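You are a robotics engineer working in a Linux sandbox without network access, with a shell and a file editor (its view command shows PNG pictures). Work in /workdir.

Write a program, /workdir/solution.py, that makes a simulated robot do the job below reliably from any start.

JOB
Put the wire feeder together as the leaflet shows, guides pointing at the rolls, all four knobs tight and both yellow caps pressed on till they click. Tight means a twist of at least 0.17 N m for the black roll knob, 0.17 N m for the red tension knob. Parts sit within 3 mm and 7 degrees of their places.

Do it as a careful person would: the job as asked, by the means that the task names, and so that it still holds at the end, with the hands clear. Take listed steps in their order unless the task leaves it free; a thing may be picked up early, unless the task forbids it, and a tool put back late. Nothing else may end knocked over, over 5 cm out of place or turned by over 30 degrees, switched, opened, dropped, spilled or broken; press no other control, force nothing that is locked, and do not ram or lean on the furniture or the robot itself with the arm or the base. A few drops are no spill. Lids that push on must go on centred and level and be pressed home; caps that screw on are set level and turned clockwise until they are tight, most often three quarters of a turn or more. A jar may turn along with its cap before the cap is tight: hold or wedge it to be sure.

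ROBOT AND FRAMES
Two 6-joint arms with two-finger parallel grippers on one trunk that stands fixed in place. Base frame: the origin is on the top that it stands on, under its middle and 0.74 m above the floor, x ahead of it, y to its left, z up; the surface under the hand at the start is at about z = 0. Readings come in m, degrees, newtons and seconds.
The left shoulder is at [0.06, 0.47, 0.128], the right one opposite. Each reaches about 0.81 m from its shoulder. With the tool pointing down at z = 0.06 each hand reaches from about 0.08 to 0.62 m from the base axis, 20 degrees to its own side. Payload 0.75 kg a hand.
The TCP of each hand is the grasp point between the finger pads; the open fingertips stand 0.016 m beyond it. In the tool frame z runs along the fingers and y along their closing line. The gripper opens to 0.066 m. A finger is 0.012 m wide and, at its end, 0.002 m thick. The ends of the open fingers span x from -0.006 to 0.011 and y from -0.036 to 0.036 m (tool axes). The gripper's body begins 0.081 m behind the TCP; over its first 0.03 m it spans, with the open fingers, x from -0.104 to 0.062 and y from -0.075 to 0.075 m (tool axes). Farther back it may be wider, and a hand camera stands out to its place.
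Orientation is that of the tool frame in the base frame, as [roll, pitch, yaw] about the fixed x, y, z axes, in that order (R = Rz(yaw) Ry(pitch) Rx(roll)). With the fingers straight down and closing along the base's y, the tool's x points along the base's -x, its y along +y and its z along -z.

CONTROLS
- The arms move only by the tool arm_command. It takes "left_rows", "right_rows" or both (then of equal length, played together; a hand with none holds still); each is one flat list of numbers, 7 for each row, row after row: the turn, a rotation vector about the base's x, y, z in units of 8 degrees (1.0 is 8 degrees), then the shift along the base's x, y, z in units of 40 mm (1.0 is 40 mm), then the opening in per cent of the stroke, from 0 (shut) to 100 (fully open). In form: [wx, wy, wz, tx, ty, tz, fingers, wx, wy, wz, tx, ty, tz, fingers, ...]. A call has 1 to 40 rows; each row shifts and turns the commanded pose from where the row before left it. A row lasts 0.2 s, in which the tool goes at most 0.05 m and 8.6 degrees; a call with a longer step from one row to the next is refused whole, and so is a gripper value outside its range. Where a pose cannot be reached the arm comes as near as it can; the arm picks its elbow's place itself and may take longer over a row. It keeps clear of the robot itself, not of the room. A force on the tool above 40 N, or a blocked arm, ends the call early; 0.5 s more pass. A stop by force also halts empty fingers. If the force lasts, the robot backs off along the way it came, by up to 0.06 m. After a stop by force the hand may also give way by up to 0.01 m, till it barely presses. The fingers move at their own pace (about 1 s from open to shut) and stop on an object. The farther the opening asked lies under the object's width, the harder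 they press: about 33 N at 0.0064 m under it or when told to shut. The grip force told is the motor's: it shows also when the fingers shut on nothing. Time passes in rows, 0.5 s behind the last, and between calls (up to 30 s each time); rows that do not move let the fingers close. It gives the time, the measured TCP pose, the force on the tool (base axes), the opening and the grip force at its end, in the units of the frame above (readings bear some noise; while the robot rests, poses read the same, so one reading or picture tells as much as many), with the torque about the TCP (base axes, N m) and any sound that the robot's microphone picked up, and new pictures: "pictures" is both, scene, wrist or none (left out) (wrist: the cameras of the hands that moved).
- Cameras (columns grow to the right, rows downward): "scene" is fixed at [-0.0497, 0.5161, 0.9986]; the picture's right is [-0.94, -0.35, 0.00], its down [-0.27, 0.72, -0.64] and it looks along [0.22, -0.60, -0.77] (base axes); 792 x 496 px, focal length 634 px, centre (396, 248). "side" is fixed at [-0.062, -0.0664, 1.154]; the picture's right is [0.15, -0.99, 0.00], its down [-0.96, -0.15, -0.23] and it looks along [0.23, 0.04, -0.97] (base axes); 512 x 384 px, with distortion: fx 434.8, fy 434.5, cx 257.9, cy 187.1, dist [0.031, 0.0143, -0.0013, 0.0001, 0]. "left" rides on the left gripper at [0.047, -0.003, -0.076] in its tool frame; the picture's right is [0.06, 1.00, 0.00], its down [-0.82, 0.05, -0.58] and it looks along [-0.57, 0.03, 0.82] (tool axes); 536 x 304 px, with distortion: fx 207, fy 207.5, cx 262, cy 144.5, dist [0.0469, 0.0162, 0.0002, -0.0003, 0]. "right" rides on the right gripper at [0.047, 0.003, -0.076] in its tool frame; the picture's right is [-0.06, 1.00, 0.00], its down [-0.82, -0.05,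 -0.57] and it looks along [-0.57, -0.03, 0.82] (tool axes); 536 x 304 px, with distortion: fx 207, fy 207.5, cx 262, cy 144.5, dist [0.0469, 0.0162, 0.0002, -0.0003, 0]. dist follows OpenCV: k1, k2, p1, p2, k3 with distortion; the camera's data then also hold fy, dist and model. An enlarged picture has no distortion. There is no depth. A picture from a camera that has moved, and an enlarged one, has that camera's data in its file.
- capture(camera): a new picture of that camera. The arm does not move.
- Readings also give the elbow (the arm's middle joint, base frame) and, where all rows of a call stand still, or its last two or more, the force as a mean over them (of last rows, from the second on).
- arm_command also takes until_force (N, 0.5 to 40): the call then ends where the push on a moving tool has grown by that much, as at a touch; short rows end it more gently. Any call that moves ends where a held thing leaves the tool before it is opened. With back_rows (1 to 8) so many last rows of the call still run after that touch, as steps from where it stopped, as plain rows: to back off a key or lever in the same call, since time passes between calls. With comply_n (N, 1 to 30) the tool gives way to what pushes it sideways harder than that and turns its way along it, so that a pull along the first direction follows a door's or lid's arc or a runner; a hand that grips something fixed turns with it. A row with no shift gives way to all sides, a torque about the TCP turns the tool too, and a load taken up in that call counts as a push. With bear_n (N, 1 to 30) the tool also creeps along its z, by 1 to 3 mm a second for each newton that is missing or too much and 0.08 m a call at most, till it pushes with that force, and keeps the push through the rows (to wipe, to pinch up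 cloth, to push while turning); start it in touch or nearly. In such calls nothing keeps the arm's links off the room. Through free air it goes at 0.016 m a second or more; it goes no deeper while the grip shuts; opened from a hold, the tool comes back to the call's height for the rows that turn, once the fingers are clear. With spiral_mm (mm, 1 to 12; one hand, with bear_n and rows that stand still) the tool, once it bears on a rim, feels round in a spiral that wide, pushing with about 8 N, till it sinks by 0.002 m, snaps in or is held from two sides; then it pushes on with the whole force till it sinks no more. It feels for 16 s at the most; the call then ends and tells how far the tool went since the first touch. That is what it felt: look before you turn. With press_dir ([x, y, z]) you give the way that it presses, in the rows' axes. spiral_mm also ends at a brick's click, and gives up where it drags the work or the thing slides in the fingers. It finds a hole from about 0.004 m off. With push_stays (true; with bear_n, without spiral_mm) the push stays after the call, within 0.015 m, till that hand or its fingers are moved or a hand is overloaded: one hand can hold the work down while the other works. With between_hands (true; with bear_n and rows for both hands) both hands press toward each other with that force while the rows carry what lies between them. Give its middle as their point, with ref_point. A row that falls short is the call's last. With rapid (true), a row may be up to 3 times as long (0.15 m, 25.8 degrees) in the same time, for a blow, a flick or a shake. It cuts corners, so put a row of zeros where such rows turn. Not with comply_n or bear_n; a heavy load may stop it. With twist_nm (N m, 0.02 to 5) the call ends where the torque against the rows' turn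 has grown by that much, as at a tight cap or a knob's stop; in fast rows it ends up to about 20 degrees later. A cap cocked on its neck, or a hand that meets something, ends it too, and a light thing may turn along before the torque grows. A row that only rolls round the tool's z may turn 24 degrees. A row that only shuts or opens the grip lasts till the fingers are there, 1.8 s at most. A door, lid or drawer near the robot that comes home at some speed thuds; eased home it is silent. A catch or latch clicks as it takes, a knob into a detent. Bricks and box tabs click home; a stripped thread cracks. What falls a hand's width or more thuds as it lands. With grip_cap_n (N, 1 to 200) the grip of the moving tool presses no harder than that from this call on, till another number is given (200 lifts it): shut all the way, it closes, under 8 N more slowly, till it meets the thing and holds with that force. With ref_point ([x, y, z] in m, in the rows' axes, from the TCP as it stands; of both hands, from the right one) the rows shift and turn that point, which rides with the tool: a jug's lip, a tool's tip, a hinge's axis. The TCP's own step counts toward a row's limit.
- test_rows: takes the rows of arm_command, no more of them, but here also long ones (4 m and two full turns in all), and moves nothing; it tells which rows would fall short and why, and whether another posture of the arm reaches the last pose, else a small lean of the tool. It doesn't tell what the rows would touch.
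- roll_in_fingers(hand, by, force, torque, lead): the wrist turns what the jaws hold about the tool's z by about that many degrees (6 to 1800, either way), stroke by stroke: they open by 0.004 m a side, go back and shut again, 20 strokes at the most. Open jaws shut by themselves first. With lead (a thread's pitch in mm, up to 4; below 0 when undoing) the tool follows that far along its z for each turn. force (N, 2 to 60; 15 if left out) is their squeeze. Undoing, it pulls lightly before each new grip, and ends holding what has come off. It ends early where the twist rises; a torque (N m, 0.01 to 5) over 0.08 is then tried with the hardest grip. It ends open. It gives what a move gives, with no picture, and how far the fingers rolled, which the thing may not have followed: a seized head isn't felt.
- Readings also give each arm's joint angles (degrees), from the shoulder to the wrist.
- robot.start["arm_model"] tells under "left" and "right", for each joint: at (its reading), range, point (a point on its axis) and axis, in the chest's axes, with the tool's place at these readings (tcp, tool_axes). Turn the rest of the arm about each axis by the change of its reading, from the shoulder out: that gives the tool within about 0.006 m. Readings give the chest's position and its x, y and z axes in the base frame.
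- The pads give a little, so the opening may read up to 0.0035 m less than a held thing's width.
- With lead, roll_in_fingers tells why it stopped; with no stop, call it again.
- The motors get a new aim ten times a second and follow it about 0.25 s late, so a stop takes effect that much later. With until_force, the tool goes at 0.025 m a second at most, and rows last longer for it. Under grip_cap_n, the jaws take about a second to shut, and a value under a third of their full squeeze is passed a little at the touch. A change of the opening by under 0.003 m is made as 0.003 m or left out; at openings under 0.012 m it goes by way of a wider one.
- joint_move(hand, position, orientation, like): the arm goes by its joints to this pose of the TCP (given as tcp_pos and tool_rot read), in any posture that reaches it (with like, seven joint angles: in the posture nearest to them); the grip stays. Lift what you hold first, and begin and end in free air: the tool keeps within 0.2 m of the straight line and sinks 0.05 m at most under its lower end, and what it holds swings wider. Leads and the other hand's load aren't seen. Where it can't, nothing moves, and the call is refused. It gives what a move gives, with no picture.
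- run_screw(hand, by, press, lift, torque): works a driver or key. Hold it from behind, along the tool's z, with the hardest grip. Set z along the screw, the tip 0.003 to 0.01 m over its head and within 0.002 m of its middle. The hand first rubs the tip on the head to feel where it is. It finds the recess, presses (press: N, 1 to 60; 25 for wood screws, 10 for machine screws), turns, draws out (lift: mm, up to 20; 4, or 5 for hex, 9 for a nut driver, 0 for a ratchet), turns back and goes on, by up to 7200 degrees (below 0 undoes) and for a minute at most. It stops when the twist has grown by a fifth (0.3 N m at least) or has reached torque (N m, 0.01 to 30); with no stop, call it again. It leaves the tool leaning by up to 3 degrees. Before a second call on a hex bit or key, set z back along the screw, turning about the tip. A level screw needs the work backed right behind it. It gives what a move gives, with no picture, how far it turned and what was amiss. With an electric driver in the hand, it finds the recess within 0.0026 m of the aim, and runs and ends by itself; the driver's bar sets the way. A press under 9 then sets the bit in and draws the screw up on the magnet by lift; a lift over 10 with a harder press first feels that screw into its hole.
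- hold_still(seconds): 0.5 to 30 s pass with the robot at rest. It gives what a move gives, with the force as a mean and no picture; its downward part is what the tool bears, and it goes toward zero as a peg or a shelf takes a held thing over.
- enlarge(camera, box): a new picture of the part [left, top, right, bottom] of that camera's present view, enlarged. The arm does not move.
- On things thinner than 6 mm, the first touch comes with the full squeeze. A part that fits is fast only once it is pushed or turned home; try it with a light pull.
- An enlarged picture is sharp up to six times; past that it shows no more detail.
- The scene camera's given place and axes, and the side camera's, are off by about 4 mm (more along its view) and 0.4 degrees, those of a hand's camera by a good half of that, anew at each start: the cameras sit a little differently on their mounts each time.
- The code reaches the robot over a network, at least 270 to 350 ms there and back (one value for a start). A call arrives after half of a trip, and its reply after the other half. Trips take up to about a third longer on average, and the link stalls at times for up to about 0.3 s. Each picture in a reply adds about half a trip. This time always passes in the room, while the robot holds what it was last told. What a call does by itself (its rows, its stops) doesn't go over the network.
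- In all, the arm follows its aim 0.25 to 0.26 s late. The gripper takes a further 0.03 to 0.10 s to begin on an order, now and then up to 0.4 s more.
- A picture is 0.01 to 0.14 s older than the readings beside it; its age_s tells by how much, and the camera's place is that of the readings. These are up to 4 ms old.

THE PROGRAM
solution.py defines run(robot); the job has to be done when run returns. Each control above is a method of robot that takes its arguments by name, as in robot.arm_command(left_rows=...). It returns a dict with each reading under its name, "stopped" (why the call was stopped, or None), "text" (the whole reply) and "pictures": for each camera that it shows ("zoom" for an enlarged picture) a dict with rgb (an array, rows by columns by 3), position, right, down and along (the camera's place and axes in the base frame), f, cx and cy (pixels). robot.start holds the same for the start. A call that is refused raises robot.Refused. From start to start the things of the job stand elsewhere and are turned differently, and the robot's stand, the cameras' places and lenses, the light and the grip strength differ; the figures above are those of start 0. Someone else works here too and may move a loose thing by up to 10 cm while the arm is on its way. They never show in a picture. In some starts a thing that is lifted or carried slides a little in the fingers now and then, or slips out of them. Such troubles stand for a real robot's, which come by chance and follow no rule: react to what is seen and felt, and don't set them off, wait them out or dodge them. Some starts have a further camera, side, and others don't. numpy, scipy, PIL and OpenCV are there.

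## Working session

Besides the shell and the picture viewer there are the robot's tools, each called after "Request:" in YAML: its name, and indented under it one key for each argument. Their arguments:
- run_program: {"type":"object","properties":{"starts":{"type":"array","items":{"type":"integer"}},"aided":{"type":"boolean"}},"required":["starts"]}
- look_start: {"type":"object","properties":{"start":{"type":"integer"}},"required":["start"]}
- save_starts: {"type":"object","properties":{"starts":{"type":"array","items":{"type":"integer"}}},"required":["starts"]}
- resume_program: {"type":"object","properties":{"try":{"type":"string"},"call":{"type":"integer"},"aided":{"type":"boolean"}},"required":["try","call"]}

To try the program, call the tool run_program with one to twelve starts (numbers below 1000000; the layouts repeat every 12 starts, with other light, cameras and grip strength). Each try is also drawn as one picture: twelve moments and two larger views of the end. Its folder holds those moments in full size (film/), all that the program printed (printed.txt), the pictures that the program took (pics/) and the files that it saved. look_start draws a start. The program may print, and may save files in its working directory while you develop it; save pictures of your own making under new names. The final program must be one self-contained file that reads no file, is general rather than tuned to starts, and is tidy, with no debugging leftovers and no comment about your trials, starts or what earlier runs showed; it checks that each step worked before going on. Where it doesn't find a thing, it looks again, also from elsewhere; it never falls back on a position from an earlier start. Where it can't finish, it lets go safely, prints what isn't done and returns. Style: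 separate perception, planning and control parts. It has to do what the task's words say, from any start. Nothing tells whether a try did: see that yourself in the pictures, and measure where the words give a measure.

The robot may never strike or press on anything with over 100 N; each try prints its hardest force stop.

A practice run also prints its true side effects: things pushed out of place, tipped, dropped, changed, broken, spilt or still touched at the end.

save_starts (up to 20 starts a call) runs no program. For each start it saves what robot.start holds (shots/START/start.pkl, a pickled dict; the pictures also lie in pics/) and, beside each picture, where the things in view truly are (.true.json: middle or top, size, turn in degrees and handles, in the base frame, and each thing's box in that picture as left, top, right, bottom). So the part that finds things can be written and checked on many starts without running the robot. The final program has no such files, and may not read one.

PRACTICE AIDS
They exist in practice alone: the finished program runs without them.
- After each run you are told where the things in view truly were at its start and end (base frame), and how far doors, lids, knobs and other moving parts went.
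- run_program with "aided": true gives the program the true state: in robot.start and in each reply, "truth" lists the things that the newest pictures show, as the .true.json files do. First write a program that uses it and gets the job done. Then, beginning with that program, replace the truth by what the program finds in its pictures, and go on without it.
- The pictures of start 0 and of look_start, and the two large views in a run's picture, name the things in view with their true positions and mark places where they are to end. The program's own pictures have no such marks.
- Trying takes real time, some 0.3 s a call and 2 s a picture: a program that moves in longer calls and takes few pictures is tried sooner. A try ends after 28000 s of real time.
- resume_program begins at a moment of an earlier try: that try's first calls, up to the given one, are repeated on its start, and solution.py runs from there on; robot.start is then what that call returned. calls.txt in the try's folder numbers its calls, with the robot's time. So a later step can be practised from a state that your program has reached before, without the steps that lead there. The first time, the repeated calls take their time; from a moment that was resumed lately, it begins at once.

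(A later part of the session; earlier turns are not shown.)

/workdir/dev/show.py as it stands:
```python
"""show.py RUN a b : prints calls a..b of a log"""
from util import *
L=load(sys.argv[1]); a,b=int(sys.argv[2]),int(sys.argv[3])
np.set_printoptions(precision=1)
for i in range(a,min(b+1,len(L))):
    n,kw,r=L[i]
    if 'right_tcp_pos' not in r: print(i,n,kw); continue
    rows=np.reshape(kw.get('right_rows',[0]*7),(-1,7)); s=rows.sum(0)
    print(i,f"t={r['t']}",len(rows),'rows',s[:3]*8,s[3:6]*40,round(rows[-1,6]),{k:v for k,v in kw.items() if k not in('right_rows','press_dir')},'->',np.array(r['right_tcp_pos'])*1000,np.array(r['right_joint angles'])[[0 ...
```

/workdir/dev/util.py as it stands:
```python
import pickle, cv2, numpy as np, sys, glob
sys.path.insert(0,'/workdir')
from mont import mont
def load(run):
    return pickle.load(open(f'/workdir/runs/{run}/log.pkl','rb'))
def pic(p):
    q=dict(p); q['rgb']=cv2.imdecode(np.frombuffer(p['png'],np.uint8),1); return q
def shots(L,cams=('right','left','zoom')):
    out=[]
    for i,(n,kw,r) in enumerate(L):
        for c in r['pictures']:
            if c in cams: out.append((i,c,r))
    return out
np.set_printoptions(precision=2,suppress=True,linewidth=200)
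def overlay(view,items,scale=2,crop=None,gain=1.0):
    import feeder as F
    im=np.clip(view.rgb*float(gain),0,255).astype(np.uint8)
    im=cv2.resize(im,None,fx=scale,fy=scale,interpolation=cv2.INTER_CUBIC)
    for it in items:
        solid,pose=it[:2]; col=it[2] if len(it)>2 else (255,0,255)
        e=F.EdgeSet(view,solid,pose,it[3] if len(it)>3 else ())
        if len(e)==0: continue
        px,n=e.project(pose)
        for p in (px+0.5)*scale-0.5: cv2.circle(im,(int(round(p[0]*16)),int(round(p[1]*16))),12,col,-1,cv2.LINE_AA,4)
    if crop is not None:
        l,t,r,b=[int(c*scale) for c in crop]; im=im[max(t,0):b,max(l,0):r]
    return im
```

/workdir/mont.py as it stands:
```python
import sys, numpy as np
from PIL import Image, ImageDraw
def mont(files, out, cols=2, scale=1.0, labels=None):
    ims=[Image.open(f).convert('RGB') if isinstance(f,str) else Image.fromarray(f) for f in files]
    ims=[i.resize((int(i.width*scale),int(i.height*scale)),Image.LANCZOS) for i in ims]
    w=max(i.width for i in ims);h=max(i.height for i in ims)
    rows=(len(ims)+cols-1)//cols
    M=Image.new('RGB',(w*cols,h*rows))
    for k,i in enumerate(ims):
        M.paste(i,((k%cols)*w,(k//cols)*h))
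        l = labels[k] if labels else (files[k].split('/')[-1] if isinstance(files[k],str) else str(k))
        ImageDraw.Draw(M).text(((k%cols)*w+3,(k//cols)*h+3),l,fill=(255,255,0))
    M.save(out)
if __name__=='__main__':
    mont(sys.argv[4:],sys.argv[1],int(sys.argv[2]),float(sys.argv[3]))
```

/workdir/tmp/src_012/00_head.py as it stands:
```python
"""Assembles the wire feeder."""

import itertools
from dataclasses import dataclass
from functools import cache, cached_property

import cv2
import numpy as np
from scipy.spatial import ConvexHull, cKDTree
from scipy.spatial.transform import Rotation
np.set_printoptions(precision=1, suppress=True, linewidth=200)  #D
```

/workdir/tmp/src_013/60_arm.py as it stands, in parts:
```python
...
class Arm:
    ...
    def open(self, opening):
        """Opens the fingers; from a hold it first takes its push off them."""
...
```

```bash
cd /workdir/dev; python3 - <<'E'
from util import *
L=load('013_start16')
for i in (188,270,501): print([l for l in L[i][2]['text'].splitlines() if 'reach' in l],[k for k in L[i][2] if 'reach' in k])
L=load('013_start12'); print(L[306][2]['stopped']); print(L[24][2]['right_mean force'],L[24][2]['right_ft_force'])
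print(L[0][2]['arm_model']['left'])
for s in range(12):
    st=pickle.load(open(f'/workdir/shots/{s}/start.pkl','rb')); print(s,st['left_tcp_pos'],st['right_tcp_pos'],end=' | ')
E
echo; python3 show.py 013_start16 176 189 | cut -c1-210; grep -h "tight" ../runs/013_start1[2-7]/out.txt | cut -c1-100; grep -c COCKED ../runs/013*/out.txt | tr '\n' ' '
```

```text
["right hand out of reach, approached as far as the arm can: row 1 (row 1: the arm can't take that pose from this posture; short by 0.0 m and 3.0 degrees)"] ['right hand out of reach, approached as far as the arm can']
["right hand out of reach, approached as far as the arm can: row 1 (row 1: the arm can't take that pose from this posture; short by 0.0 m and 3.0 degrees)"] ['right hand out of reach, approached as far as the arm can']
["right hand out of reach, approached as far as the arm can: row 1 (row 1: the arm can't take that pose from this posture; short by 0.0 m and 3.0 degrees)"] ['right hand out of reach, approached as far as the arm can']
stopped in row 5 (right hand): the force on the tool changed by as much as was asked; the commanded pose now lies on the row's line, as far along as the tool got
[-0.65, -1.81, 6.39] [-3.3, -5.6, 16.0]
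{'at': [0.1, -1.87, 0.0, 77.32, -0.11, 105.49, -0.16], 'range': [[-175.0, 175.0], [-104.0, 70.0], [0.0, 0.0], [2.0, 178.0], [-175.0, 175.0], [-105.0, 126.0], [-175.0, 175.0]], 'point': [[0.06, 0.47, -0.048], [0.06, 0.47, 0.0], [0.06, 0.47, 0.0], [0.1097, 0.4699, 0.3018], [0.3033, 0.4696, 0.3521], [0.4001, 0.4694, 0.3772], [0.3984, 0.4696, 0.2725]], 'axis': [[0.0, 0.0, -1.0], [0.0017, 1.0, 0.0], [0.0, 0.0, 0.0], [0.0017, 1.0, 0.0], [-0.9679, 0.0017, -0.2513], [0.0012, 1.0, 0.0019], [0.0163, -0.0019, 0.9999]], 'slides': [False, False, False, False, False, False, False], 'tcp': [0.3969, 0.4698, 0.1775], 'tool_axes': [[-0.9999, 0.0031, 0.0155], [0.0032, 1.0, 0.0018], [-0.0155, 0.0019, -0.9999]]}
0 [0.396, 0.4699, 0.2685] [0.3101, -0.4148, 0.2746] | 1 [0.3006, 0.4702, 0.3188] [0.3183, -0.4963, 0.3236] | 2 [0.3962, 0.4707, 0.2034] [0.286, -0.3878, 0.3492] | 3 [0.3964, 0.4703, 0.2671] [0.3705, -0.393, 0.273] | 4 [0.3971, 0.469, 0.2995] [0.3442, -0.3742, 0.3057] | 5 [0.3972, 0.4706, 0.3004] [0.3624, -0.394, 0.3047] | 6 [0.3953, 0.4702, 0.2032] [0.2569, -0.3931, 0.3585] | 7 [0.3958, 0.4701, 0.2035] [0.2645, -0.3243, 0.3494] | 8 [0.3955, 0.4707, 0.2032] [0.3064, -0.3285, 0.3356] | 9 [0.3009, 0.4703, 0.325] [0.3011, -0.332, 0.3341] | 10 [0.3952, 0.471, 0.2034] [0.2623, -0.3263, 0.3483] | 11 [0.3007, 0.4697, 0.3249] [0.2884, -0.3786, 0.3309] | 
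176 t=357.0 15 rows [  4.3   4.7 324.6] [0. 0. 0.] 68 {} -> [ 256.  -131.4   73.9] [  59.7   14.2  101.7    0.5   67.  -163.4] F [-1.5 -3.4 -0.3] T [0.06, -0.04, 0.01] w 45.6  
177 t=358.4 3 rows [ 0.3 -0.6 -0.1] [-2.7 -1.6  3.6] 68 {} -> [ 255.1 -132.2   72.6] [  60.    14.2  102.     0.    66.9 -163.1] F [ 3.2  4.5 -0.6] T [-0.12, 0.09, 0.01] w 45.6  
178 t=359.8 3 rows [ 0.5  0.  -0.3] [-1.3 -0.1  2.8] 68 {} -> [ 253.6 -131.4   75.3] [  60.3   13.7  102.     0.    66.8 -162.8] F [ 2.3  3.7 -1.6] T [0.07, -0.01, -0.01] w 45.6  
179 t=362.2 2 rows [0. 0. 0.] [0. 0. 0.] 0 {'grip_cap_n': 15} -> [ 254.1 -132.8   75.1] [  60.1   13.6  102.3    0.    66.7 -162.6] F [ 3.4  4.7 -0.7] T [-0.14, 0.09, -0.04] w 23.0  
180 t=365.9 15 rows [  -1.1   -0.3 -325. ] [ 0.  0. -1.] 0 {'twist_nm': 0.15} -> [ 253.5 -131.7   75.4] [ 60.6  12.9 103.3  -0.7  65.1 112.2] F [-0.8 -0.9  1.7] T [0.01, 0.05, -0.11] w 22.8 stopped in row 15 (r
181 t=367.1 1 rows [0. 0. 0.] [0. 0. 0.] 68 {} -> [ 253.8 -131.4   75.3] [ 60.6  12.8 103.3  -0.7  65.  111.4] F [1.6 2.3 1. ] T [-0.1, 0.12, -0.03] w 44.8  
182 t=369.5 8 rows [  0.    4.3 171.4] [0. 0. 0.] 68 {} -> [ 253.8 -134.6   75.5] [ 60.3  13.6 102.2  -0.6  67.4 -60.2] F [-1.  -3.6 -0.7] T [0.09, 0.0, 0.0] w 44.8  
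183 t=370.9 3 rows [1.1 0.3 0.1] [ 0.7  3.7 -0.2] 68 {} -> [ 252.3 -131.5   75.1] [ 60.4  13.7 102.2   0.1  66.9 -61.2] F [-1.  -2.2  0.6] T [-0.13, 0.1, 0.0] w 44.8  
184 t=372.3 3 rows [ 0.2 -0.1 -0.9] [ 2.2 -0.4  0.7] 68 {} -> [ 253.9 -131.2   75.8] [ 60.1  13.7 102.    0.3  66.9 -60.9] F [-2.8 -3.5  0.3] T [-0.09, 0.01, -0.01] w 44.8  
185 t=373.9 2 rows [0. 0. 0.] [0. 0. 0.] 0 {'grip_cap_n': 200} -> [ 253.7 -131.3   75.7] [ 60.1  13.8 101.9   0.4  67.  -61.1] F [-4.6 -5.5  1.8] T [-0.13, -0.11, 0.03] w 23.0  
186 t=374.9 1 rows [-0. -0. -4.] [0. 0. 0.] 0 {} -> [ 253.8 -131.2   75.7] [ 60.1  13.9 101.8   0.3  67.2 -59. ] F [-3.5 -7.7  0.7] T [0.22, -0.04, 0.33] w 23.0  
187 t=376.0 1 rows [-0. -0. -4.] [0. 0. 0.] 0 {} -> [ 253.8 -131.2   75.7] [ 60.1  13.9 101.8   0.3  67.2 -55.6] F [-2.1 -5.6  4.1] T [-0.18, 0.14, 0.39] w 23.0  
188 t=378.0 1 rows [0. 0. 0.] [0. 0. 0.] 52 {} -> [ 254.  -131.4   75.6] [ 60.1  13.9 101.8   0.2  67.2 -55.4] F [1.6 0.7 0.1] T [-0.07, 0.1, 0.01] w 34.0  
189 t=380.0 6 rows [ 0.9 -0.3  0.3] [ 1.   2.3 61.2] 52 {} -> [ 256.8 -126.   128.1] [ 60.   11.6  94.4   0.5  77.1 -55.8] F [ 0.1 -0.1 -3.2] T [0.12, -0.09, -0.04] w 34.0  
   tight 7 [0.16, 0.06, 0.05, 0.26, 0.34, 0.44]
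   tight 8 [0.12, 0.16, 0.23, 0.28, 0.34, 0.42]
   tight 8 [0.13, 0.17, 0.18, 0.3, 0.33]
   tight 7 [0.36, 0.31]
   tight 7 [-0.01, 0.14, 0.18, 0.27, 0.33, 0.41]
   tight 8 [0.12, -0.01, 0.05, 0.18, 0.28, 0.29, 0.27, 0.32, 0.35]
   tight 7 [0.18, 0.04, 0.07, 0.17, 0.26, 0.31, 0.33]
   tight 7 [0.12, 0.05, 0.09, 0.21, 0.23, 0.3, 0.38]
   tight 7 [0.19, 0.2, 0.31, 0.27, 0.18, 0.19, 0.04, 0.09, 0.2, 0.32, 0.39]
   tight 7 [0.18, 0.09, 0.16, 0.18, 0.3, 0.34]
   tight 8 [0.17, 0.19, 0.23, 0.22, 0.33, 0.37]
   tight 7 [0.15, 0.25, 0.28, 0.27, 0.29, 0.37, 0.28, 0.33, 0.37]
   tight 7 [0.28, 0.34, 0.26, 0.25, 0.18, 0.14, 0.13, 0.24, 0.4, 0.4]
   tight 7 [0.21, 0.01, 0.09, 0.19, 0.32, 0.38]
   tight 8 [0.13, 0.21, 0.31, 0.33]
   tight 7 [0.29, 0.4, 0.48]
   tight 7 [0.33, 0.39]
   tight 7 [0.19, -0.04, 0.13, 0.18, 0.27, 0.38, 0.49]
   tight 8 [0.35, 0.25, 0.2, 0.04, 0.18, 0.24, 0.32, 0.41]
   tight 7 [0.07, 0.2, 0.33, 0.39]
   tight 7 [0.3, 0.34]
   tight 7 [0.25, 0.38, 0.39]
   tight 7 [0.28, 0.0, 0.24, 0.28, 0.39, 0.51]
   tight 7 [0.32, 0.37]
../runs/013_start12/out.txt:0 ../runs/013_start13/out.txt:0 ../runs/013_start14/out.txt:0 ../runs/013_start15/out.txt:0 ../runs/013_start16/out.txt:0 ../runs/013_start17/out.txt:0 ../runs/013_start18/out.txt:0 ../runs/013_start19/out.txt:0 ../runs/013_start20/out.txt:0 ../runs/013_start21/out.txt:0 ../runs/013_start22/out.txt:0 ../runs/013_start23/out.txt:0 
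```

```bash
cd /workdir/dev; python3 - <<'E'
from util import *
import json
S={}
for f in glob.glob('/workdir/shots/*/pics/*.true.json'):
    j=json.load(open(f)); j=j if isinstance(j,list) else j.get('things',j)
    for t in j: S.setdefault(t['name'],t)
for k,t in S.items(): print(k,t.get('centre'),t.get('size'))
ims=[]
for s in (8,1):
    st=pickle.load(open(f'/workdir/shots/{s}/start.pkl','rb')); ims.append(np.uint8(255*(st['pictures']['left']['rgb']/255.)**.7))
mont(ims,'../tmp/a.png',2)
E
```

```text
blue wire guide [0.15, -0.065, 0.015] [0.048, 0.014, 0.03]
white wire guide [0.251, 0.048, 0.015] [0.056, 0.014, 0.03]
brass wire guide [0.369, 0.003, 0.015] [0.051, 0.014, 0.03]
drive roll [0.102, 0.084, 0.007] [0.04, 0.04, 0.014]
pressure arm [0.245, -0.41, 0.012] [0.074, 0.057, 0.023]
black roll knob [0.329, 0.067, 0.009] [0.025, 0.025, 0.018]
red tension knob [0.089, -0.243, 0.016] [0.025, 0.025, 0.032]
yellow pivot cap [0.483, -0.301, 0.008] [0.016, 0.016, 0.016]
brass retaining cap [0.31, 0.49, 0.016] [0.034, 0.034, 0.031]
leaflet [0.559, 0.34, 0.133] [0.42, 0.193, 0.265]
copper nozzle [0.22, 0.49, 0.023] [0.025, 0.025, 0.046]
burnt electrode [0.335, 0.2, 0.022] [0.012, 0.012, 0.036]
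scrap tray [0.23, 0.22, 0.013] [0.09, 0.08, 0.025]
new electrode [0.335, 0.25, 0.022] [0.012, 0.012, 0.036]
```

View /workdir/tmp/a.png

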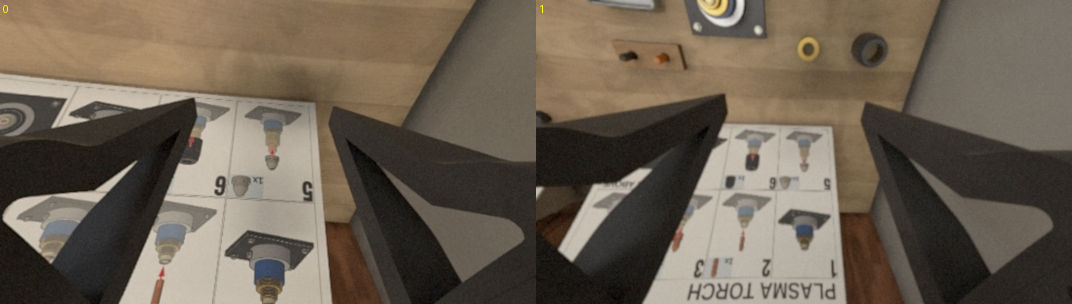

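```bash
cd /workdir; wc -l src/*; cat src/00_head.py src/10_geometry.py src/20_shapes.py
```

```text
    13 src/00_head.py
   232 src/10_geometry.py
   147 src/20_shapes.py
    42 src/25_hand.py
   223 src/30_fit.py
   100 src/35_colour.py
   133 src/38_spot.py
    89 src/40_calibration.py
   143 src/45_bench.py
    66 src/50_kinematics.py
   226 src/55_planner.py
   105 src/60_arm.py
   237 src/65_handling.py
   265 src/70_job.py
  2021 total
"""Assembles the wire feeder."""

import itertools
from collections import Counter
from contextlib import suppress
from dataclasses import dataclass
from functools import cache, cached_property

import cv2
import numpy as np
from scipy.spatial import ConvexHull, cKDTree
from scipy.spatial.transform import Rotation
np.set_printoptions(precision=1, suppress=True, linewidth=200)  #D
# =============================================================================
# Geometry
# =============================================================================

MM = 0.001
DEG = np.pi / 180
X, Y, Z = np.eye(3)


def turn(vector):
    """Rotation matrix of a rotation vector."""
    return cv2.Rodrigues(np.asarray(vector, float))[0]


def turn_vector(matrix):
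    return Rotation.from_matrix(matrix).as_rotvec()


def frame(position=(0, 0, 0), rotation=None):
    pose = np.eye(4)
    pose[:3, 3] = position
    if rotation is not None:
        pose[:3, :3] = rotation
    return pose


def upright(position, yaw=0.0):
    return frame(position, turn(Z * yaw))


def inverse(pose):
    return frame(-pose[:3, :3].T @ pose[:3, 3], pose[:3, :3].T)


def carry(pose, points):
    """Points of a frame, given in that frame's parent."""
    return np.asarray(points) @ pose[:3, :3].T + pose[:3, 3]


def shifted(pose, shift):
    return frame(pose[:3, 3] + shift, pose[:3, :3])


def nudged(pose, step):
    """The pose turned about its own origin by step[:3] and shifted by step[3:], in its parent's axes."""
    return frame(pose[:3, 3] + step[3:], turn(step[:3]) @ pose[:3, :3])


def step_between(start, end):
    """The step for which nudged(start, step) is end."""
    return np.r_[turn_vector(end[:3, :3] @ start[:3, :3].T), end[:3, 3] - start[:3, 3]]


def heading(vector):
    return np.arctan2(vector[1], vector[0])


def wrapped(angle, period=2 * np.pi):
    return (angle + period / 2) % period - period / 2


def unit(vectors):
    return vectors / np.maximum(np.linalg.norm(vectors, axis=-1, keepdims=True), 1e-12)


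def tilt_of(pose):
    return np.arccos(np.clip(pose[2, 2], -1, 1))


def turn_onto(start, end):
    """The smallest rotation that takes one direction to another."""
    return turn(unit(np.cross(start, end)) * np.arccos(np.clip(start @ end, -1, 1)))


def turned_about(pose, point, rotation):
    return frame(point + rotation @ (pose[:3, 3] - point), rotation @ pose[:3, :3])


def line_samples(start, end, spacing):
    """Points along a straight edge, and its direction at each."""
    count = max(2, int(round(np.linalg.norm(end - start) / spacing)))
    along = (np.arange(count)[:, None] + 0.5) / count
    return start + along * (end - start), np.tile(unit(end - start), (count, 1))


class Solid:
    """A rigid shape built from boxes and turned pieces; the building methods take millimetres.

    It keeps its edges as sample points (with direction and the normals of the two faces that
    meet there) and its volume as convex pieces (sets of planes), which hide edges behind them.
    """

    SIDES = 12

    def __init__(self, spacing=2.0):
        self.spacing = spacing * MM
        self.creases = np.zeros((0, 4, 3))
        self.cones = []
        self.planes = np.zeros((0, self.SIDES + 2, 4))
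        self.corners = []
        self.balls = np.zeros((0, 4))

    def _add_creases(self, points, directions, normals_a, normals_b):
        rows = np.stack(np.broadcast_arrays(points, directions, normals_a, normals_b), axis=1)
        self.creases = np.concatenate([self.creases, rows])

    def _add_piece(self, normals, corners):
        planes = np.c_[normals, (normals @ corners.T).max(axis=1)]
        self.planes = np.concatenate([self.planes, np.resize(planes, (1,) + self.planes.shape[1:])])
        self.corners.append(corners)
        middle = corners.mean(axis=0)
        self.balls = np.vstack([self.balls, np.r_[middle, np.linalg.norm(corners - middle, axis=1).max()]])

    def block(self, corners, edges=True):
        """A piece with six flat faces; its corners come in the order of a box's (x slowest, z fastest)."""
        grid = np.reshape(corners, (2, 2, 2, 3)) * MM
        normals = np.zeros((3, 2, 3))
        for axis, side in itertools.product(range(3), range(2)):
            face = grid.take(side, axis)
            normal = unit(np.cross(face[1, 1] - face[0, 0], face[1, 0] - face[0, 1]))
            normals[axis, side] = normal * np.sign(normal @ (face[0, 0] - grid.mean(axis=(0, 1, 2))))
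        self._add_piece(normals.reshape(6, 3), grid.reshape(8, 3))
        for (i, j), side_i, side_j in itertools.product(((1, 0), (2, 0), (2, 1)), range(2), range(2)) if edges else ():
            start, end = grid.take(side_i, i).take(side_j, j)
            self._add_creases(*line_samples(start, end, self.spacing), normals[i, side_i], normals[j, side_j])
        return self

    def box(self, low, high, edges=True):
        return self.block(list(itertools.product(*zip(low, high))), edges)

    def turned(self, origin, axis, profile, edges=True, soft=()):
        """A body of revolution; the profile lists (height, radius), soft the rims that show no edge."""
        origin, profile = np.array(origin) * MM, np.array(profile) * MM
        across = unit(np.cross(axis, Y if abs(axis[1]) < 0.9 else X))

        def spokes(count):
            angles = (np.arange(count)[:, None] + 0.5) * 2 * np.pi / count
            return np.cos(angles) * across + np.sin(angles) * np.cross(axis, across)

        slopes = [np.array([-1.0, 0.0])]
        for (h0, r0), (h1, r1) in zip(profile, profile[1:]):
            slopes.append(unit(np.array([r0 - r1, h1 - h0])))
            if h1 > h0:
                ring = spokes(self.SIDES)
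                corners = np.r_[origin + h0 * axis + r0 * ring, origin + h1 * axis + r1 * ring]
                self._add_piece(np.r_[slopes[-1][0] * axis + slopes[-1][1] * ring, [axis, -axis]], corners)
                self.planes[-1, :self.SIDES, 3] -= 0.035 * max(r0, r1) * slopes[-1][1]
                if edges and h1 - h0 > 2 * MM:
                    self.cones.append((origin + h0 * axis, origin + h1 * axis, r0, r1))
        slopes.append(np.array([1.0, 0.0]))
        for i, (height, radius) in enumerate(profile if edges else ()):
            if i not in soft:
                ring = spokes(max(8, int(2 * np.pi * radius / self.spacing)))
                normals = [s[0] * axis + s[1] * ring for s in slopes[i:i + 2]]
                self._add_creases(origin + height * axis + radius * ring, np.cross(axis, ring), *normals)
        return self

    def round_mark(self, middle, radius, normal=Z):
        """The rim of a round hole or patch in a level face."""
        count = max(10, int(2 * np.pi * radius * MM / self.spacing))
        angles = np.arange(count)[:, None] * 2 * np.pi / count
        ring = np.cos(angles) * X + np.sin(angles) * Y
        self._add_creases((middle + radius * ring) * MM, np.cross(Z, ring), normal, normal)
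        return self

    def line_mark(self, start, end, normal):
        """A straight edge that shows from the side to which the normal points."""
        self._add_creases(*line_samples(np.array(start) * MM, np.array(end) * MM, self.spacing), normal, normal)
        return self

    def square_mark(self, middle, length, width, normal=Z):
        """The rim of a rectangular hole in a level face."""
        corners = middle + np.array([(1, 1, 0), (-1, 1, 0), (-1, -1, 0), (1, -1, 0)]) * (length / 2, width / 2, 0)
        for start, end in zip(corners, np.roll(corners, 1, axis=0)):
            self.line_mark(start, end, normal)
        return self

    def edges_from(self, eye):
        """Points and directions of the edges that face an eye, and which of them are outlines."""
        points, directions, normals_a, normals_b = self.creases.transpose(1, 0, 2)
        sight = unit(eye - points)
        facing_a, facing_b = (sight * normals_a).sum(axis=1), (sight * normals_b).sum(axis=1)
        least = np.minimum(facing_a, facing_b)
        keep = (np.maximum(facing_a, facing_b) > 0.05) & ((least < 0) | (least > 0.12))
        found = [(points[keep], directions[keep], least[keep] < 0)]
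        for foot, head, r0, r1 in self.cones:
            length = np.linalg.norm(head - foot)
            axis = (head - foot) / length
            height = (eye - foot) @ axis
            aside = eye - foot - height * axis
            cosine = (r0 + (r1 - r0) * height / length) / max(np.linalg.norm(aside), 1e-9)
            if abs(cosine) < 0.97:
                toward = unit(aside)
                sideways = np.sqrt(1 - cosine ** 2) * np.cross(axis, toward)
                for spoke in (cosine * toward + sideways, cosine * toward - sideways):
                    limb = line_samples(foot + r0 * spoke, head + r1 * spoke, self.spacing)
                    found.append((*limb, np.ones(len(limb[0]), bool)))
        points, directions, outline = (np.concatenate(column) for column in zip(*found))
        seen = ~self.hides(eye, points, -0.15 * MM)
        return points[seen], directions[seen], outline[seen]

    def hides(self, eye, points, margin):
        """Which points lie, seen from the eye, in or behind this solid grown by a margin."""
        rays = points - eye
        to_balls = self.balls[:, :3] - eye
        miss = (to_balls ** 2).sum(axis=1) - (unit(rays) @ to_balls.T) ** 2
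        ray, piece = np.nonzero(miss < (self.balls[:, 3] + 2 * abs(margin)) ** 2)
        room = (self.planes[..., 3] + margin - self.planes[..., :3] @ eye)[piece]
        rate = np.einsum('nkj,nj->nk', self.planes[piece, :, :3], rays[ray])
        rate[np.abs(rate) < 1e-12] = 1e-12
        enter = np.where(rate < 0, room / rate, 0.0).max(axis=1, initial=0.0)
        leave = np.where(rate > 0, room / rate, 1.0).min(axis=1, initial=1.0)
        hidden = np.zeros(len(points), bool)
        hidden[ray[enter < leave]] = True
        return hidden

    def clearance(self, points):
        """About how far each point lies outside the solid (below zero: inside)."""
        beyond = points @ self.planes[..., :3].reshape(-1, 3).T - self.planes[..., 3].ravel()
        return beyond.reshape(len(points), len(self.planes), -1).max(axis=2).min(axis=1)

    @cached_property
    def points(self):
        return np.concatenate(self.corners)

    @cached_property
    def middle(self):
        return (self.points.min(axis=0) + self.points.max(axis=0)) / 2

    @cached_property
    def radius(self):
        return np.linalg.norm(self.points - self.middle, axis=1).max()
# =============================================================================
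# The feeder and its parts (millimetres)
# =============================================================================
# The plate's frame lies on its top face, in the middle pocket: x runs along the wire (blue to
# brass), y toward the motor. A part's frame lies under its middle; a guide points along its x.

PLATE_HEIGHT = 35 * MM
POCKETS = [(-94, 0), (0, 0), (94, 0)]
SHAFTS = [(-45, -20), (45, -20)]
PINS = [(-19, 46.1), (19, 46.1)]
STUDS = [(-71, 46.1), (71, 46.1)]


def plate_shape():
    shape = Solid(3.0).box((-118, -55, -8), (118, 70, 0)).box((-115.5, -52.5, -35), (115.5, 67.5, -8))
    shape.box((-26, 70, -35), (26, 122, 17), edges=False).turned((0, 96, -8), X, [(26, 25), (110, 25)], edges=False)
    shape.box((-141, -13, -35), (141, 13, -29), edges=False)
    shape.spacing = 2 * MM
    for x, y in POCKETS:
        shape.square_mark((x, y, 0), 23, 15)
    for x, y in SHAFTS:
        shape.turned((x, y, 0), Z, [(0, 14.9), (5.6, 14.9)]).turned((x, y, 0), Z, [(19.2, 2.8), (30.2, 2.8)])
        shape.box((x - 5.7, y - 5.7, 5.6), (x + 5.7, y + 5.7, 19.2))
    for x, y in PINS:
        shape.turned((x, y, 0), Z, [(0, 3.9), (25.9, 3.9)])
    for x, y in STUDS:
        shape.turned((x, y, 0), Z, [(0, 3.7), (32.7, 3.7)])
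    return shape


def roll_shape():
    shape = Solid(1.5).turned((0, 0, 0), Z, [(0.3, 19.9), (13.3, 19.9), (14, 19.4)], soft=(1,))
    shape.spacing = 0.8 * MM
    return shape.square_mark((0, 0, 14), 12.5, 12.5).square_mark((0, 0, 0.3), 12.5, 12.5, -Z)


def lever_shape():
    shape = Solid(2.0).box((-37, -12, 0), (37, 12, 18)).box((-11, -42, 0), (11, -12, 3), edges=False)
    shape.turned((0, -31.1, 0), Z, [(5, 15.1), (18.5, 15.1), (19.3, 14.5)], soft=(1,)).round_mark((0, -31.1, 19.3), 11.1)
    shape.turned((0, -31.1, 0), Z, [(19.3, 5.5), (23, 4.5)], edges=False)
    shape.spacing = 1 * MM
    for x in (-26, 26):
        shape.round_mark((x, 0, 18), 4.65).round_mark((x, 0, 0), 4.65, -Z)
    return shape


def knob_shape(radius, height, chamfer, bore):
    shape = Solid(1.2).turned((0, 0, 0), Z, [(0, radius), (height - chamfer, radius), (height, radius - chamfer)])
    shape.spacing = 0.6 * MM
    return shape.round_mark((0, 0, 0), bore, -Z)


def grip(point, width, degrees=90):
    """A pinch: where the pads' middle lies on the part, their closing line, and the width between them."""
    return np.array(point) * MM, turn(Z * degrees * DEG) @ X, width * MM


@dataclass(eq=False)
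class Kind:
    """A sort of part. `period` is the turn after which it looks the same (0: it is round).
    Its `grips` are firm enough to fit it by; the `spare_grips` only serve to move it."""
    name: str
    colour: str
    shape: Solid
    period: float
    grips: list
    spare_grips: tuple = ()

    @cached_property
    def spins(self):
        """The turns about its own axis that leave it as it is."""
        return [upright((0, 0, 0), angle) for angle in np.arange(0, 359 * DEG, self.period or 15 * DEG)]

    @cached_property
    def rests(self):
        """The poses in which it can lie on a level top, with its middle over the origin; upright comes first."""
        faces, middle, downs = ConvexHull(self.shape.points).equations, self.shape.middle, []
        for face in faces[np.argsort(faces[:, 2])]:
            under_middle = middle - face[:3] * (face[:3] @ middle + face[3])
            stable = (faces @ np.r_[under_middle, 1]).max() < 1e-9
            if stable and all(spin[:3, :3] @ down @ face[:3] < 0.93 for down in downs for spin in self.spins):
                downs.append(face[:3])
        poses = [frame(rotation=turn_onto(unit(down + 1e-9 * Y), -Z)) @ frame(-middle) for down in downs]
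        return [shifted(pose, -carry(pose, self.shape.points)[:, 2].min() * Z) for pose in poses]


@dataclass(eq=False)
class Step:
    """One part to fit. All heights count up from its seat: it first meets the plate at `entry`
    (with the point `leading` of its underside) and slides down freely as far as `rest`."""
    kind: Kind
    place: tuple
    yaw: float
    entry: float
    rest: float = 0.0
    fastening: str = ''
    leading: tuple = (0, 0)

    @property
    def seat(self):
        return upright(np.array(self.place) * MM, self.yaw)

    def holds_down(self, other):
        return bool(self.fastening) and other is not self and np.hypot(*np.subtract(self.place, other.place)[:2]) < 30

    def __str__(self):
        return f'{self.kind.name} ({("inlet side", "middle", "outlet side")[int(np.sign(self.place[0])) + 1]})'


def guide(name, colour, tail):
    shape = Solid(1.2).box((-10.9, -6.9, 0), (10.9, 6.9, 29.9)).turned((0, 0, 21), X, NOSE, soft=(1,))
    shape.turned((0, 0, 21), -X, tail, soft=range(1, len(tail) - 1))
    front, back = NOSE[-1][0], tail[-1][0]
    spare_grips = (grip((15, 0, 24), 10), grip(((front - back) / 2, 0, 21), front + back, 0))
    if tail is NOSE:
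        return Kind(name, colour, shape, 180 * DEG, [grip((0, 0, 21), 14)], spare_grips)
    return Kind(name, colour, shape, 360 * DEG, [grip((0, 0, 21), 14)], (*spare_grips, grip((3 - back, 0, 24), 2 * tail[-1][1])))


NOSE = [(10.9, 4.95), (17.2, 4.95), (28.1, 1.7)]
PLATE = plate_shape()
PLATE_TOP = np.array([(-118, -55, 35), (118, -55, 35), (118, 70, 35), (-118, 70, 35)]) * MM
MOTOR_TOP = np.array([(x, y, 46) for x in range(-20, 105, 8) for y in (84, 96, 108)]) * MM

BLUE_GUIDE = guide('blue guide', 'blue', [(10.9, 4), (20.2, 6.9)])
WHITE_GUIDE = guide('white guide', 'white', NOSE)
BRASS_GUIDE = guide('brass guide', 'brass', [(10.9, 5.5), (23, 5.5)])
ROLL = Kind('drive roll', 'steel', roll_shape(), 90 * DEG, [grip((0, 0, 11.5), 40, degrees) for degrees in (90, 75, 105)])
ROLL_KNOB = Kind('black roll knob', 'black', knob_shape(12.7, 18, 1.6, 3.4), 0, [grip((0, 0, 11.5), 25)])
LEVER = Kind('pressure arm', 'steel', lever_shape(), 360 * DEG, [grip((x, 0, 10.5), 24) for x in (-28, 28)])
CAP = Kind('yellow cap', 'yellow', knob_shape(8, 16, 1.3, 4.3), 0, [grip((0, 0, 12.5), 16)])
TENSION_KNOB = Kind('red tension knob', 'red', knob_shape(12.7, 32, 1.6, 4.3), 0, [grip((0, 0, 18), 25)])

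LEAFLET_STEPS = [
    Step(BLUE_GUIDE, (*POCKETS[0], -8), 0, 8 * MM),
    Step(WHITE_GUIDE, (*POCKETS[1], -8), 0, 8 * MM),
    Step(BRASS_GUIDE, (*POCKETS[2], -8), np.pi, 8 * MM),
    *(Step(ROLL, (*shaft, 6), 0, 13.5 * MM) for shaft in SHAFTS),
    *(Step(ROLL_KNOB, (*shaft, 20), 0, 10.5 * MM, 6 * MM, 'thread') for shaft in SHAFTS),
    *(Step(LEVER, (45 * side, 46.1, 0), 0, 33 * MM, leading=(26 * side, 0)) for side in (-1, 1)),
    *(Step(CAP, (*pin, 18), 0, 8 * MM, 3 * MM, 'snap') for pin in PINS),
    *(Step(TENSION_KNOB, (*stud, 18), 0, 15 * MM, 8 * MM, 'thread') for stud in STUDS),
]

LEAFLET_FACE = np.array([(-209, 0, 2), (209, 0, 2), (209, 151, 263), (-209, 151, 263)]) * MM
LEAFLET = Solid().block([(x, y, z) for x in (-222, 222) for y, z in ((-3, 0), (150, 267), (198, 0), (162, 267))], edges=False)
TABLE_GRID = np.array([(x, y, 0) for x in np.arange(-0.06, 0.66, 0.015) for y in np.arange(-0.58, 0.30, 0.015)])
```

```bash
cd /workdir; cat src/45_bench.py
```

```text
# =============================================================================
# Perception: what stands on the bench
# =============================================================================

class Bench:
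    """What is known of the things on the table; it learns from each picture of the hand camera."""

    def __init__(self, calibration):
        self.calibration = calibration
        self.leaflets = []
        self.loose = []
        self.fitted = []
        self.upset = set()
        self.times_seen = np.zeros(len(TABLE_GRID))
        self.times_bare = np.zeros(len(TABLE_GRID))

    def seat(self, step):
        return self.calibration.plate() @ step.seat

    def solids(self, but=None):
        """Everything that is in the way of the hand or of the view, as (shape, pose)."""
        fixed = [(PLATE, self.calibration.plate()), (TRUNK, frame()), (ARM_BASE, frame(self.calibration.chain.shoulder * (1, 1, 0)))]
        return (fixed + [(LEAFLET, pose) for pose in self.leaflets]
                + [(step.kind.shape, self.seat(step)) for step in self.fitted if step is not but]
                + [(part.kind.shape, part.pose) for part in self.loose if part is not but])

    def screens(self, view, but=None, margin=1.5 * MM):
        return [(shape, inverse(view.pose) @ pose, margin) for shape, pose in self.solids(but)]

    def needed(self):
        return [step.kind for step in LEAFLET_STEPS if step not in self.fitted]

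    def parts_of(self, kind):
        """The likeliest loose parts of a kind, no more of them than the job still needs."""
        return sorted((part for part in self.loose if part.kind is kind), key=lambda part: -part.likeness)[:self.needed().count(kind)]

    def missing(self):
        """The kinds of which fewer parts are known than the job still needs."""
        return [kind for kind in dict.fromkeys(self.needed()) if len(self.parts_of(kind)) < self.needed().count(kind)]

    def take_in(self, picture, angles, opening, held=None, least_support=0.44):
        """Turns a picture of the hand camera into a view with its true pose, learning from the plate in it."""
        calibration, view = self.calibration, View(picture)
        view.leave_out(finger_shapes(opening), calibration.mount())
        view.pose = calibration.tool(angles) @ calibration.mount()
        screens = self.screens(view)[1:]
        if held:
            screens.append((held.kind.shape, inverse(calibration.mount()) @ held.pose, 4 * MM))
        view.shows_plate = calibration.see_plate(view, angles, screens, least_support)
        view.pose = calibration.tool(angles) @ calibration.mount()
        view.marks = Colours(view).marks
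        return view

    def see_held(self, picture, opening, held):
        """Measures how a part sits in the fingers, where it may slide along the pads and turn between them."""
        mount, view = self.calibration.mount(), View(picture)
        yaw = 0.01 if not held.kind.period else 3 if held.kind is ROLL else 0.4

        def fit_within(swing, slide, guesses):
            doubt = about_point(scatter((0.4, swing, yaw), (slide, 0.3, slide)), held.pose[:3, 3] - PINCH)
            return locate(view, held.kind.shape, inverse(mount) @ held.pose, in_axes(doubt, mount[:3, :3].T),
                          [(finger_shapes(opening), inverse(mount), 0.3 * MM)], guesses)

        near, far = fit_within(4, 2, 30), fit_within(20, 4, 80)
        fit = far if far.support * min(1.0, far.count / (0.7 * near.count + 1)) > near.support + 0.08 else near
        moved = step_between(held.pose, mount @ fit.pose)  #D
        print('   held', round(fit.support, 2), fit.count, moved[:3] / DEG, moved[3:] / MM, 'FAR' if fit is far else '', round(far.support - near.support, 2))  #D
        held.pose = mount @ fit.pose

    def see_seated(self, view, step):
        """The part that should be on a step's seat as a view shows it, or None if the view can't tell."""
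        kind, to_camera, screens = step.kind, inverse(view.pose), self.screens(view, step, 0)
        expected = to_camera @ self.seat(step)
        if np.linalg.norm(expected[:3, 3]) > 0.22 or len(EdgeSet(view, kind.shape, expected, screens)) < 90:
            return None
        doubt = in_axes(scatter((2, 2, 3 if kind.period else 0.01), (0.7, 0.7, 3)), to_camera[:3, :3])
        fit = locate(view, kind.shape, expected, doubt, screens)
        for amiss in [frame((step.rest or step.entry) * Z)] + [upright((0, 0, 0), np.pi)] * (kind.period > np.pi):
            other = locate(view, kind.shape, expected @ amiss, doubt, screens)
            if other.support > fit.support + 0.08 and other.count > 0.7 * fit.count:
                fit = other
        part = Part(kind, view.pose @ fit.pose, support=fit.support)
        patch = Patch(view, view.marks[kind.colour], part.middle, kind.shape.radius, PLATE_HEIGHT, self.solids(but=step))
        part.share, part.contrast = patch.judge(kind, part.pose)
        found = step_between(self.seat(step), part.pose)  #D
        print('   seated', step, '|', round(fit.support, 2), fit.count, found[:3] / DEG, found[3:] / MM, round(part.share, 2), round(part.contrast, 2))  #D
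        return part

    def table_in(self, view):
        """How well a view shows each point of the table's grid (0 to 1)."""
        eye, points = view.pose[:3, 3], TABLE_GRID + 5 * MM * Z
        shown = view.shows(view.pixels_of_base(points), 12)
        shown[shown] = ~hidden_by(self.solids(), eye, points[shown], 3 * MM)
        return shown * ramp(np.linalg.norm(points - eye, axis=1), 0.45, 0.3)

    def open_table(self):
        """Which points of the table's grid lie clear of everything known."""
        return np.min([shape.clearance(carry(inverse(pose), TABLE_GRID + 5 * MM * Z)) for shape, pose in self.solids()], axis=0) > 0

    def bare_table(self):
        """Which points of the table's grid lie well inside what was seen to be bare table."""
        doubtful = TABLE_GRID[self.times_bare <= 0.6 * self.times_seen + 0.1]
        inside = (np.abs(TABLE_GRID - TABLE_GRID.mean(axis=0)) < np.ptp(TABLE_GRID, axis=0) / 2 - 0.04)[:, :2].all(axis=1)
        return inside & (cKDTree(doubtful).query(TABLE_GRID)[0] > 0.032)

    def rests(self, kind):
        return kind.rests if kind in self.upset else kind.rests[:1]

    def _see_again(self, view, mark, part):
        """Measures a loose part anew where a view shows it better than any before, and forgets it if it isn't there."""
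        ahead, solids = carry(inverse(view.pose), part.middle), self.solids(but=part)
        if np.linalg.norm(ahead) > 0.42 or unit(ahead)[2] < 0.55:
            return
        patch = Patch(view, mark, part.middle, part.kind.shape.radius, part.level, solids)
        seen = Part(part.kind, part.pose, patch.distance, *patch.judge(part.kind, part.pose))
        better = seen.sharpness > 1.1 * part.sharpness
        if seen.share > 0.45 and (better or seen.contrast < 0.25):
            found = match_part(view, mark, part.kind, np.r_[part.middle[:2], part.level], self.rests(part.kind), solids)
            print('   again', part.kind.name, *np.round([found.distance, found.share, found.contrast, found.support], 2), (found.middle - part.middle) / MM)  #D
            if found.likeness > 0.95 and found.support > 0.3:
                vars(part).update(vars(found))
            elif seen.share > 0.65:
                print('   FORGET', part.kind.name, part.middle / MM)  #D
                self.loose.remove(part)

    def scan(self, view):
        """Brings the list of loose parts up to date with what a view shows."""
        eye, marks, shown = view.pose[:3, 3], view.marks, self.table_in(view)
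        self.times_seen += shown
        self.times_bare += shown * view.values(marks['wood'], TABLE_GRID)
        for part in list(self.loose):
            self._see_again(view, marks[part.kind.colour], part)

        def covers(part, other):
            return hidden_by([(part.kind.shape, part.pose)], eye, 2 * other.middle[None] - eye, 0)[0]

        wanted = {kind: self.rests(kind) for kind in self.needed()}
        spotted = spot_parts(view, marks, wanted, self.solids(), self.calibration.plate())
        for part in sorted(spotted, key=lambda part: -part.likeness - 4 * part.kind.shape.radius):
            if (part.share > 0.7 and part.likeness > 1.08 and part.support > 0.37
                    and not any(covers(part, other) or covers(other, part) for other in self.loose)):
                print('   NEW', part.kind.name, *np.round([part.distance, part.share, part.contrast, part.support], 2), part.middle / MM, round(tilt_of(part.pose) / DEG))  #D
                self.loose.append(part)
```

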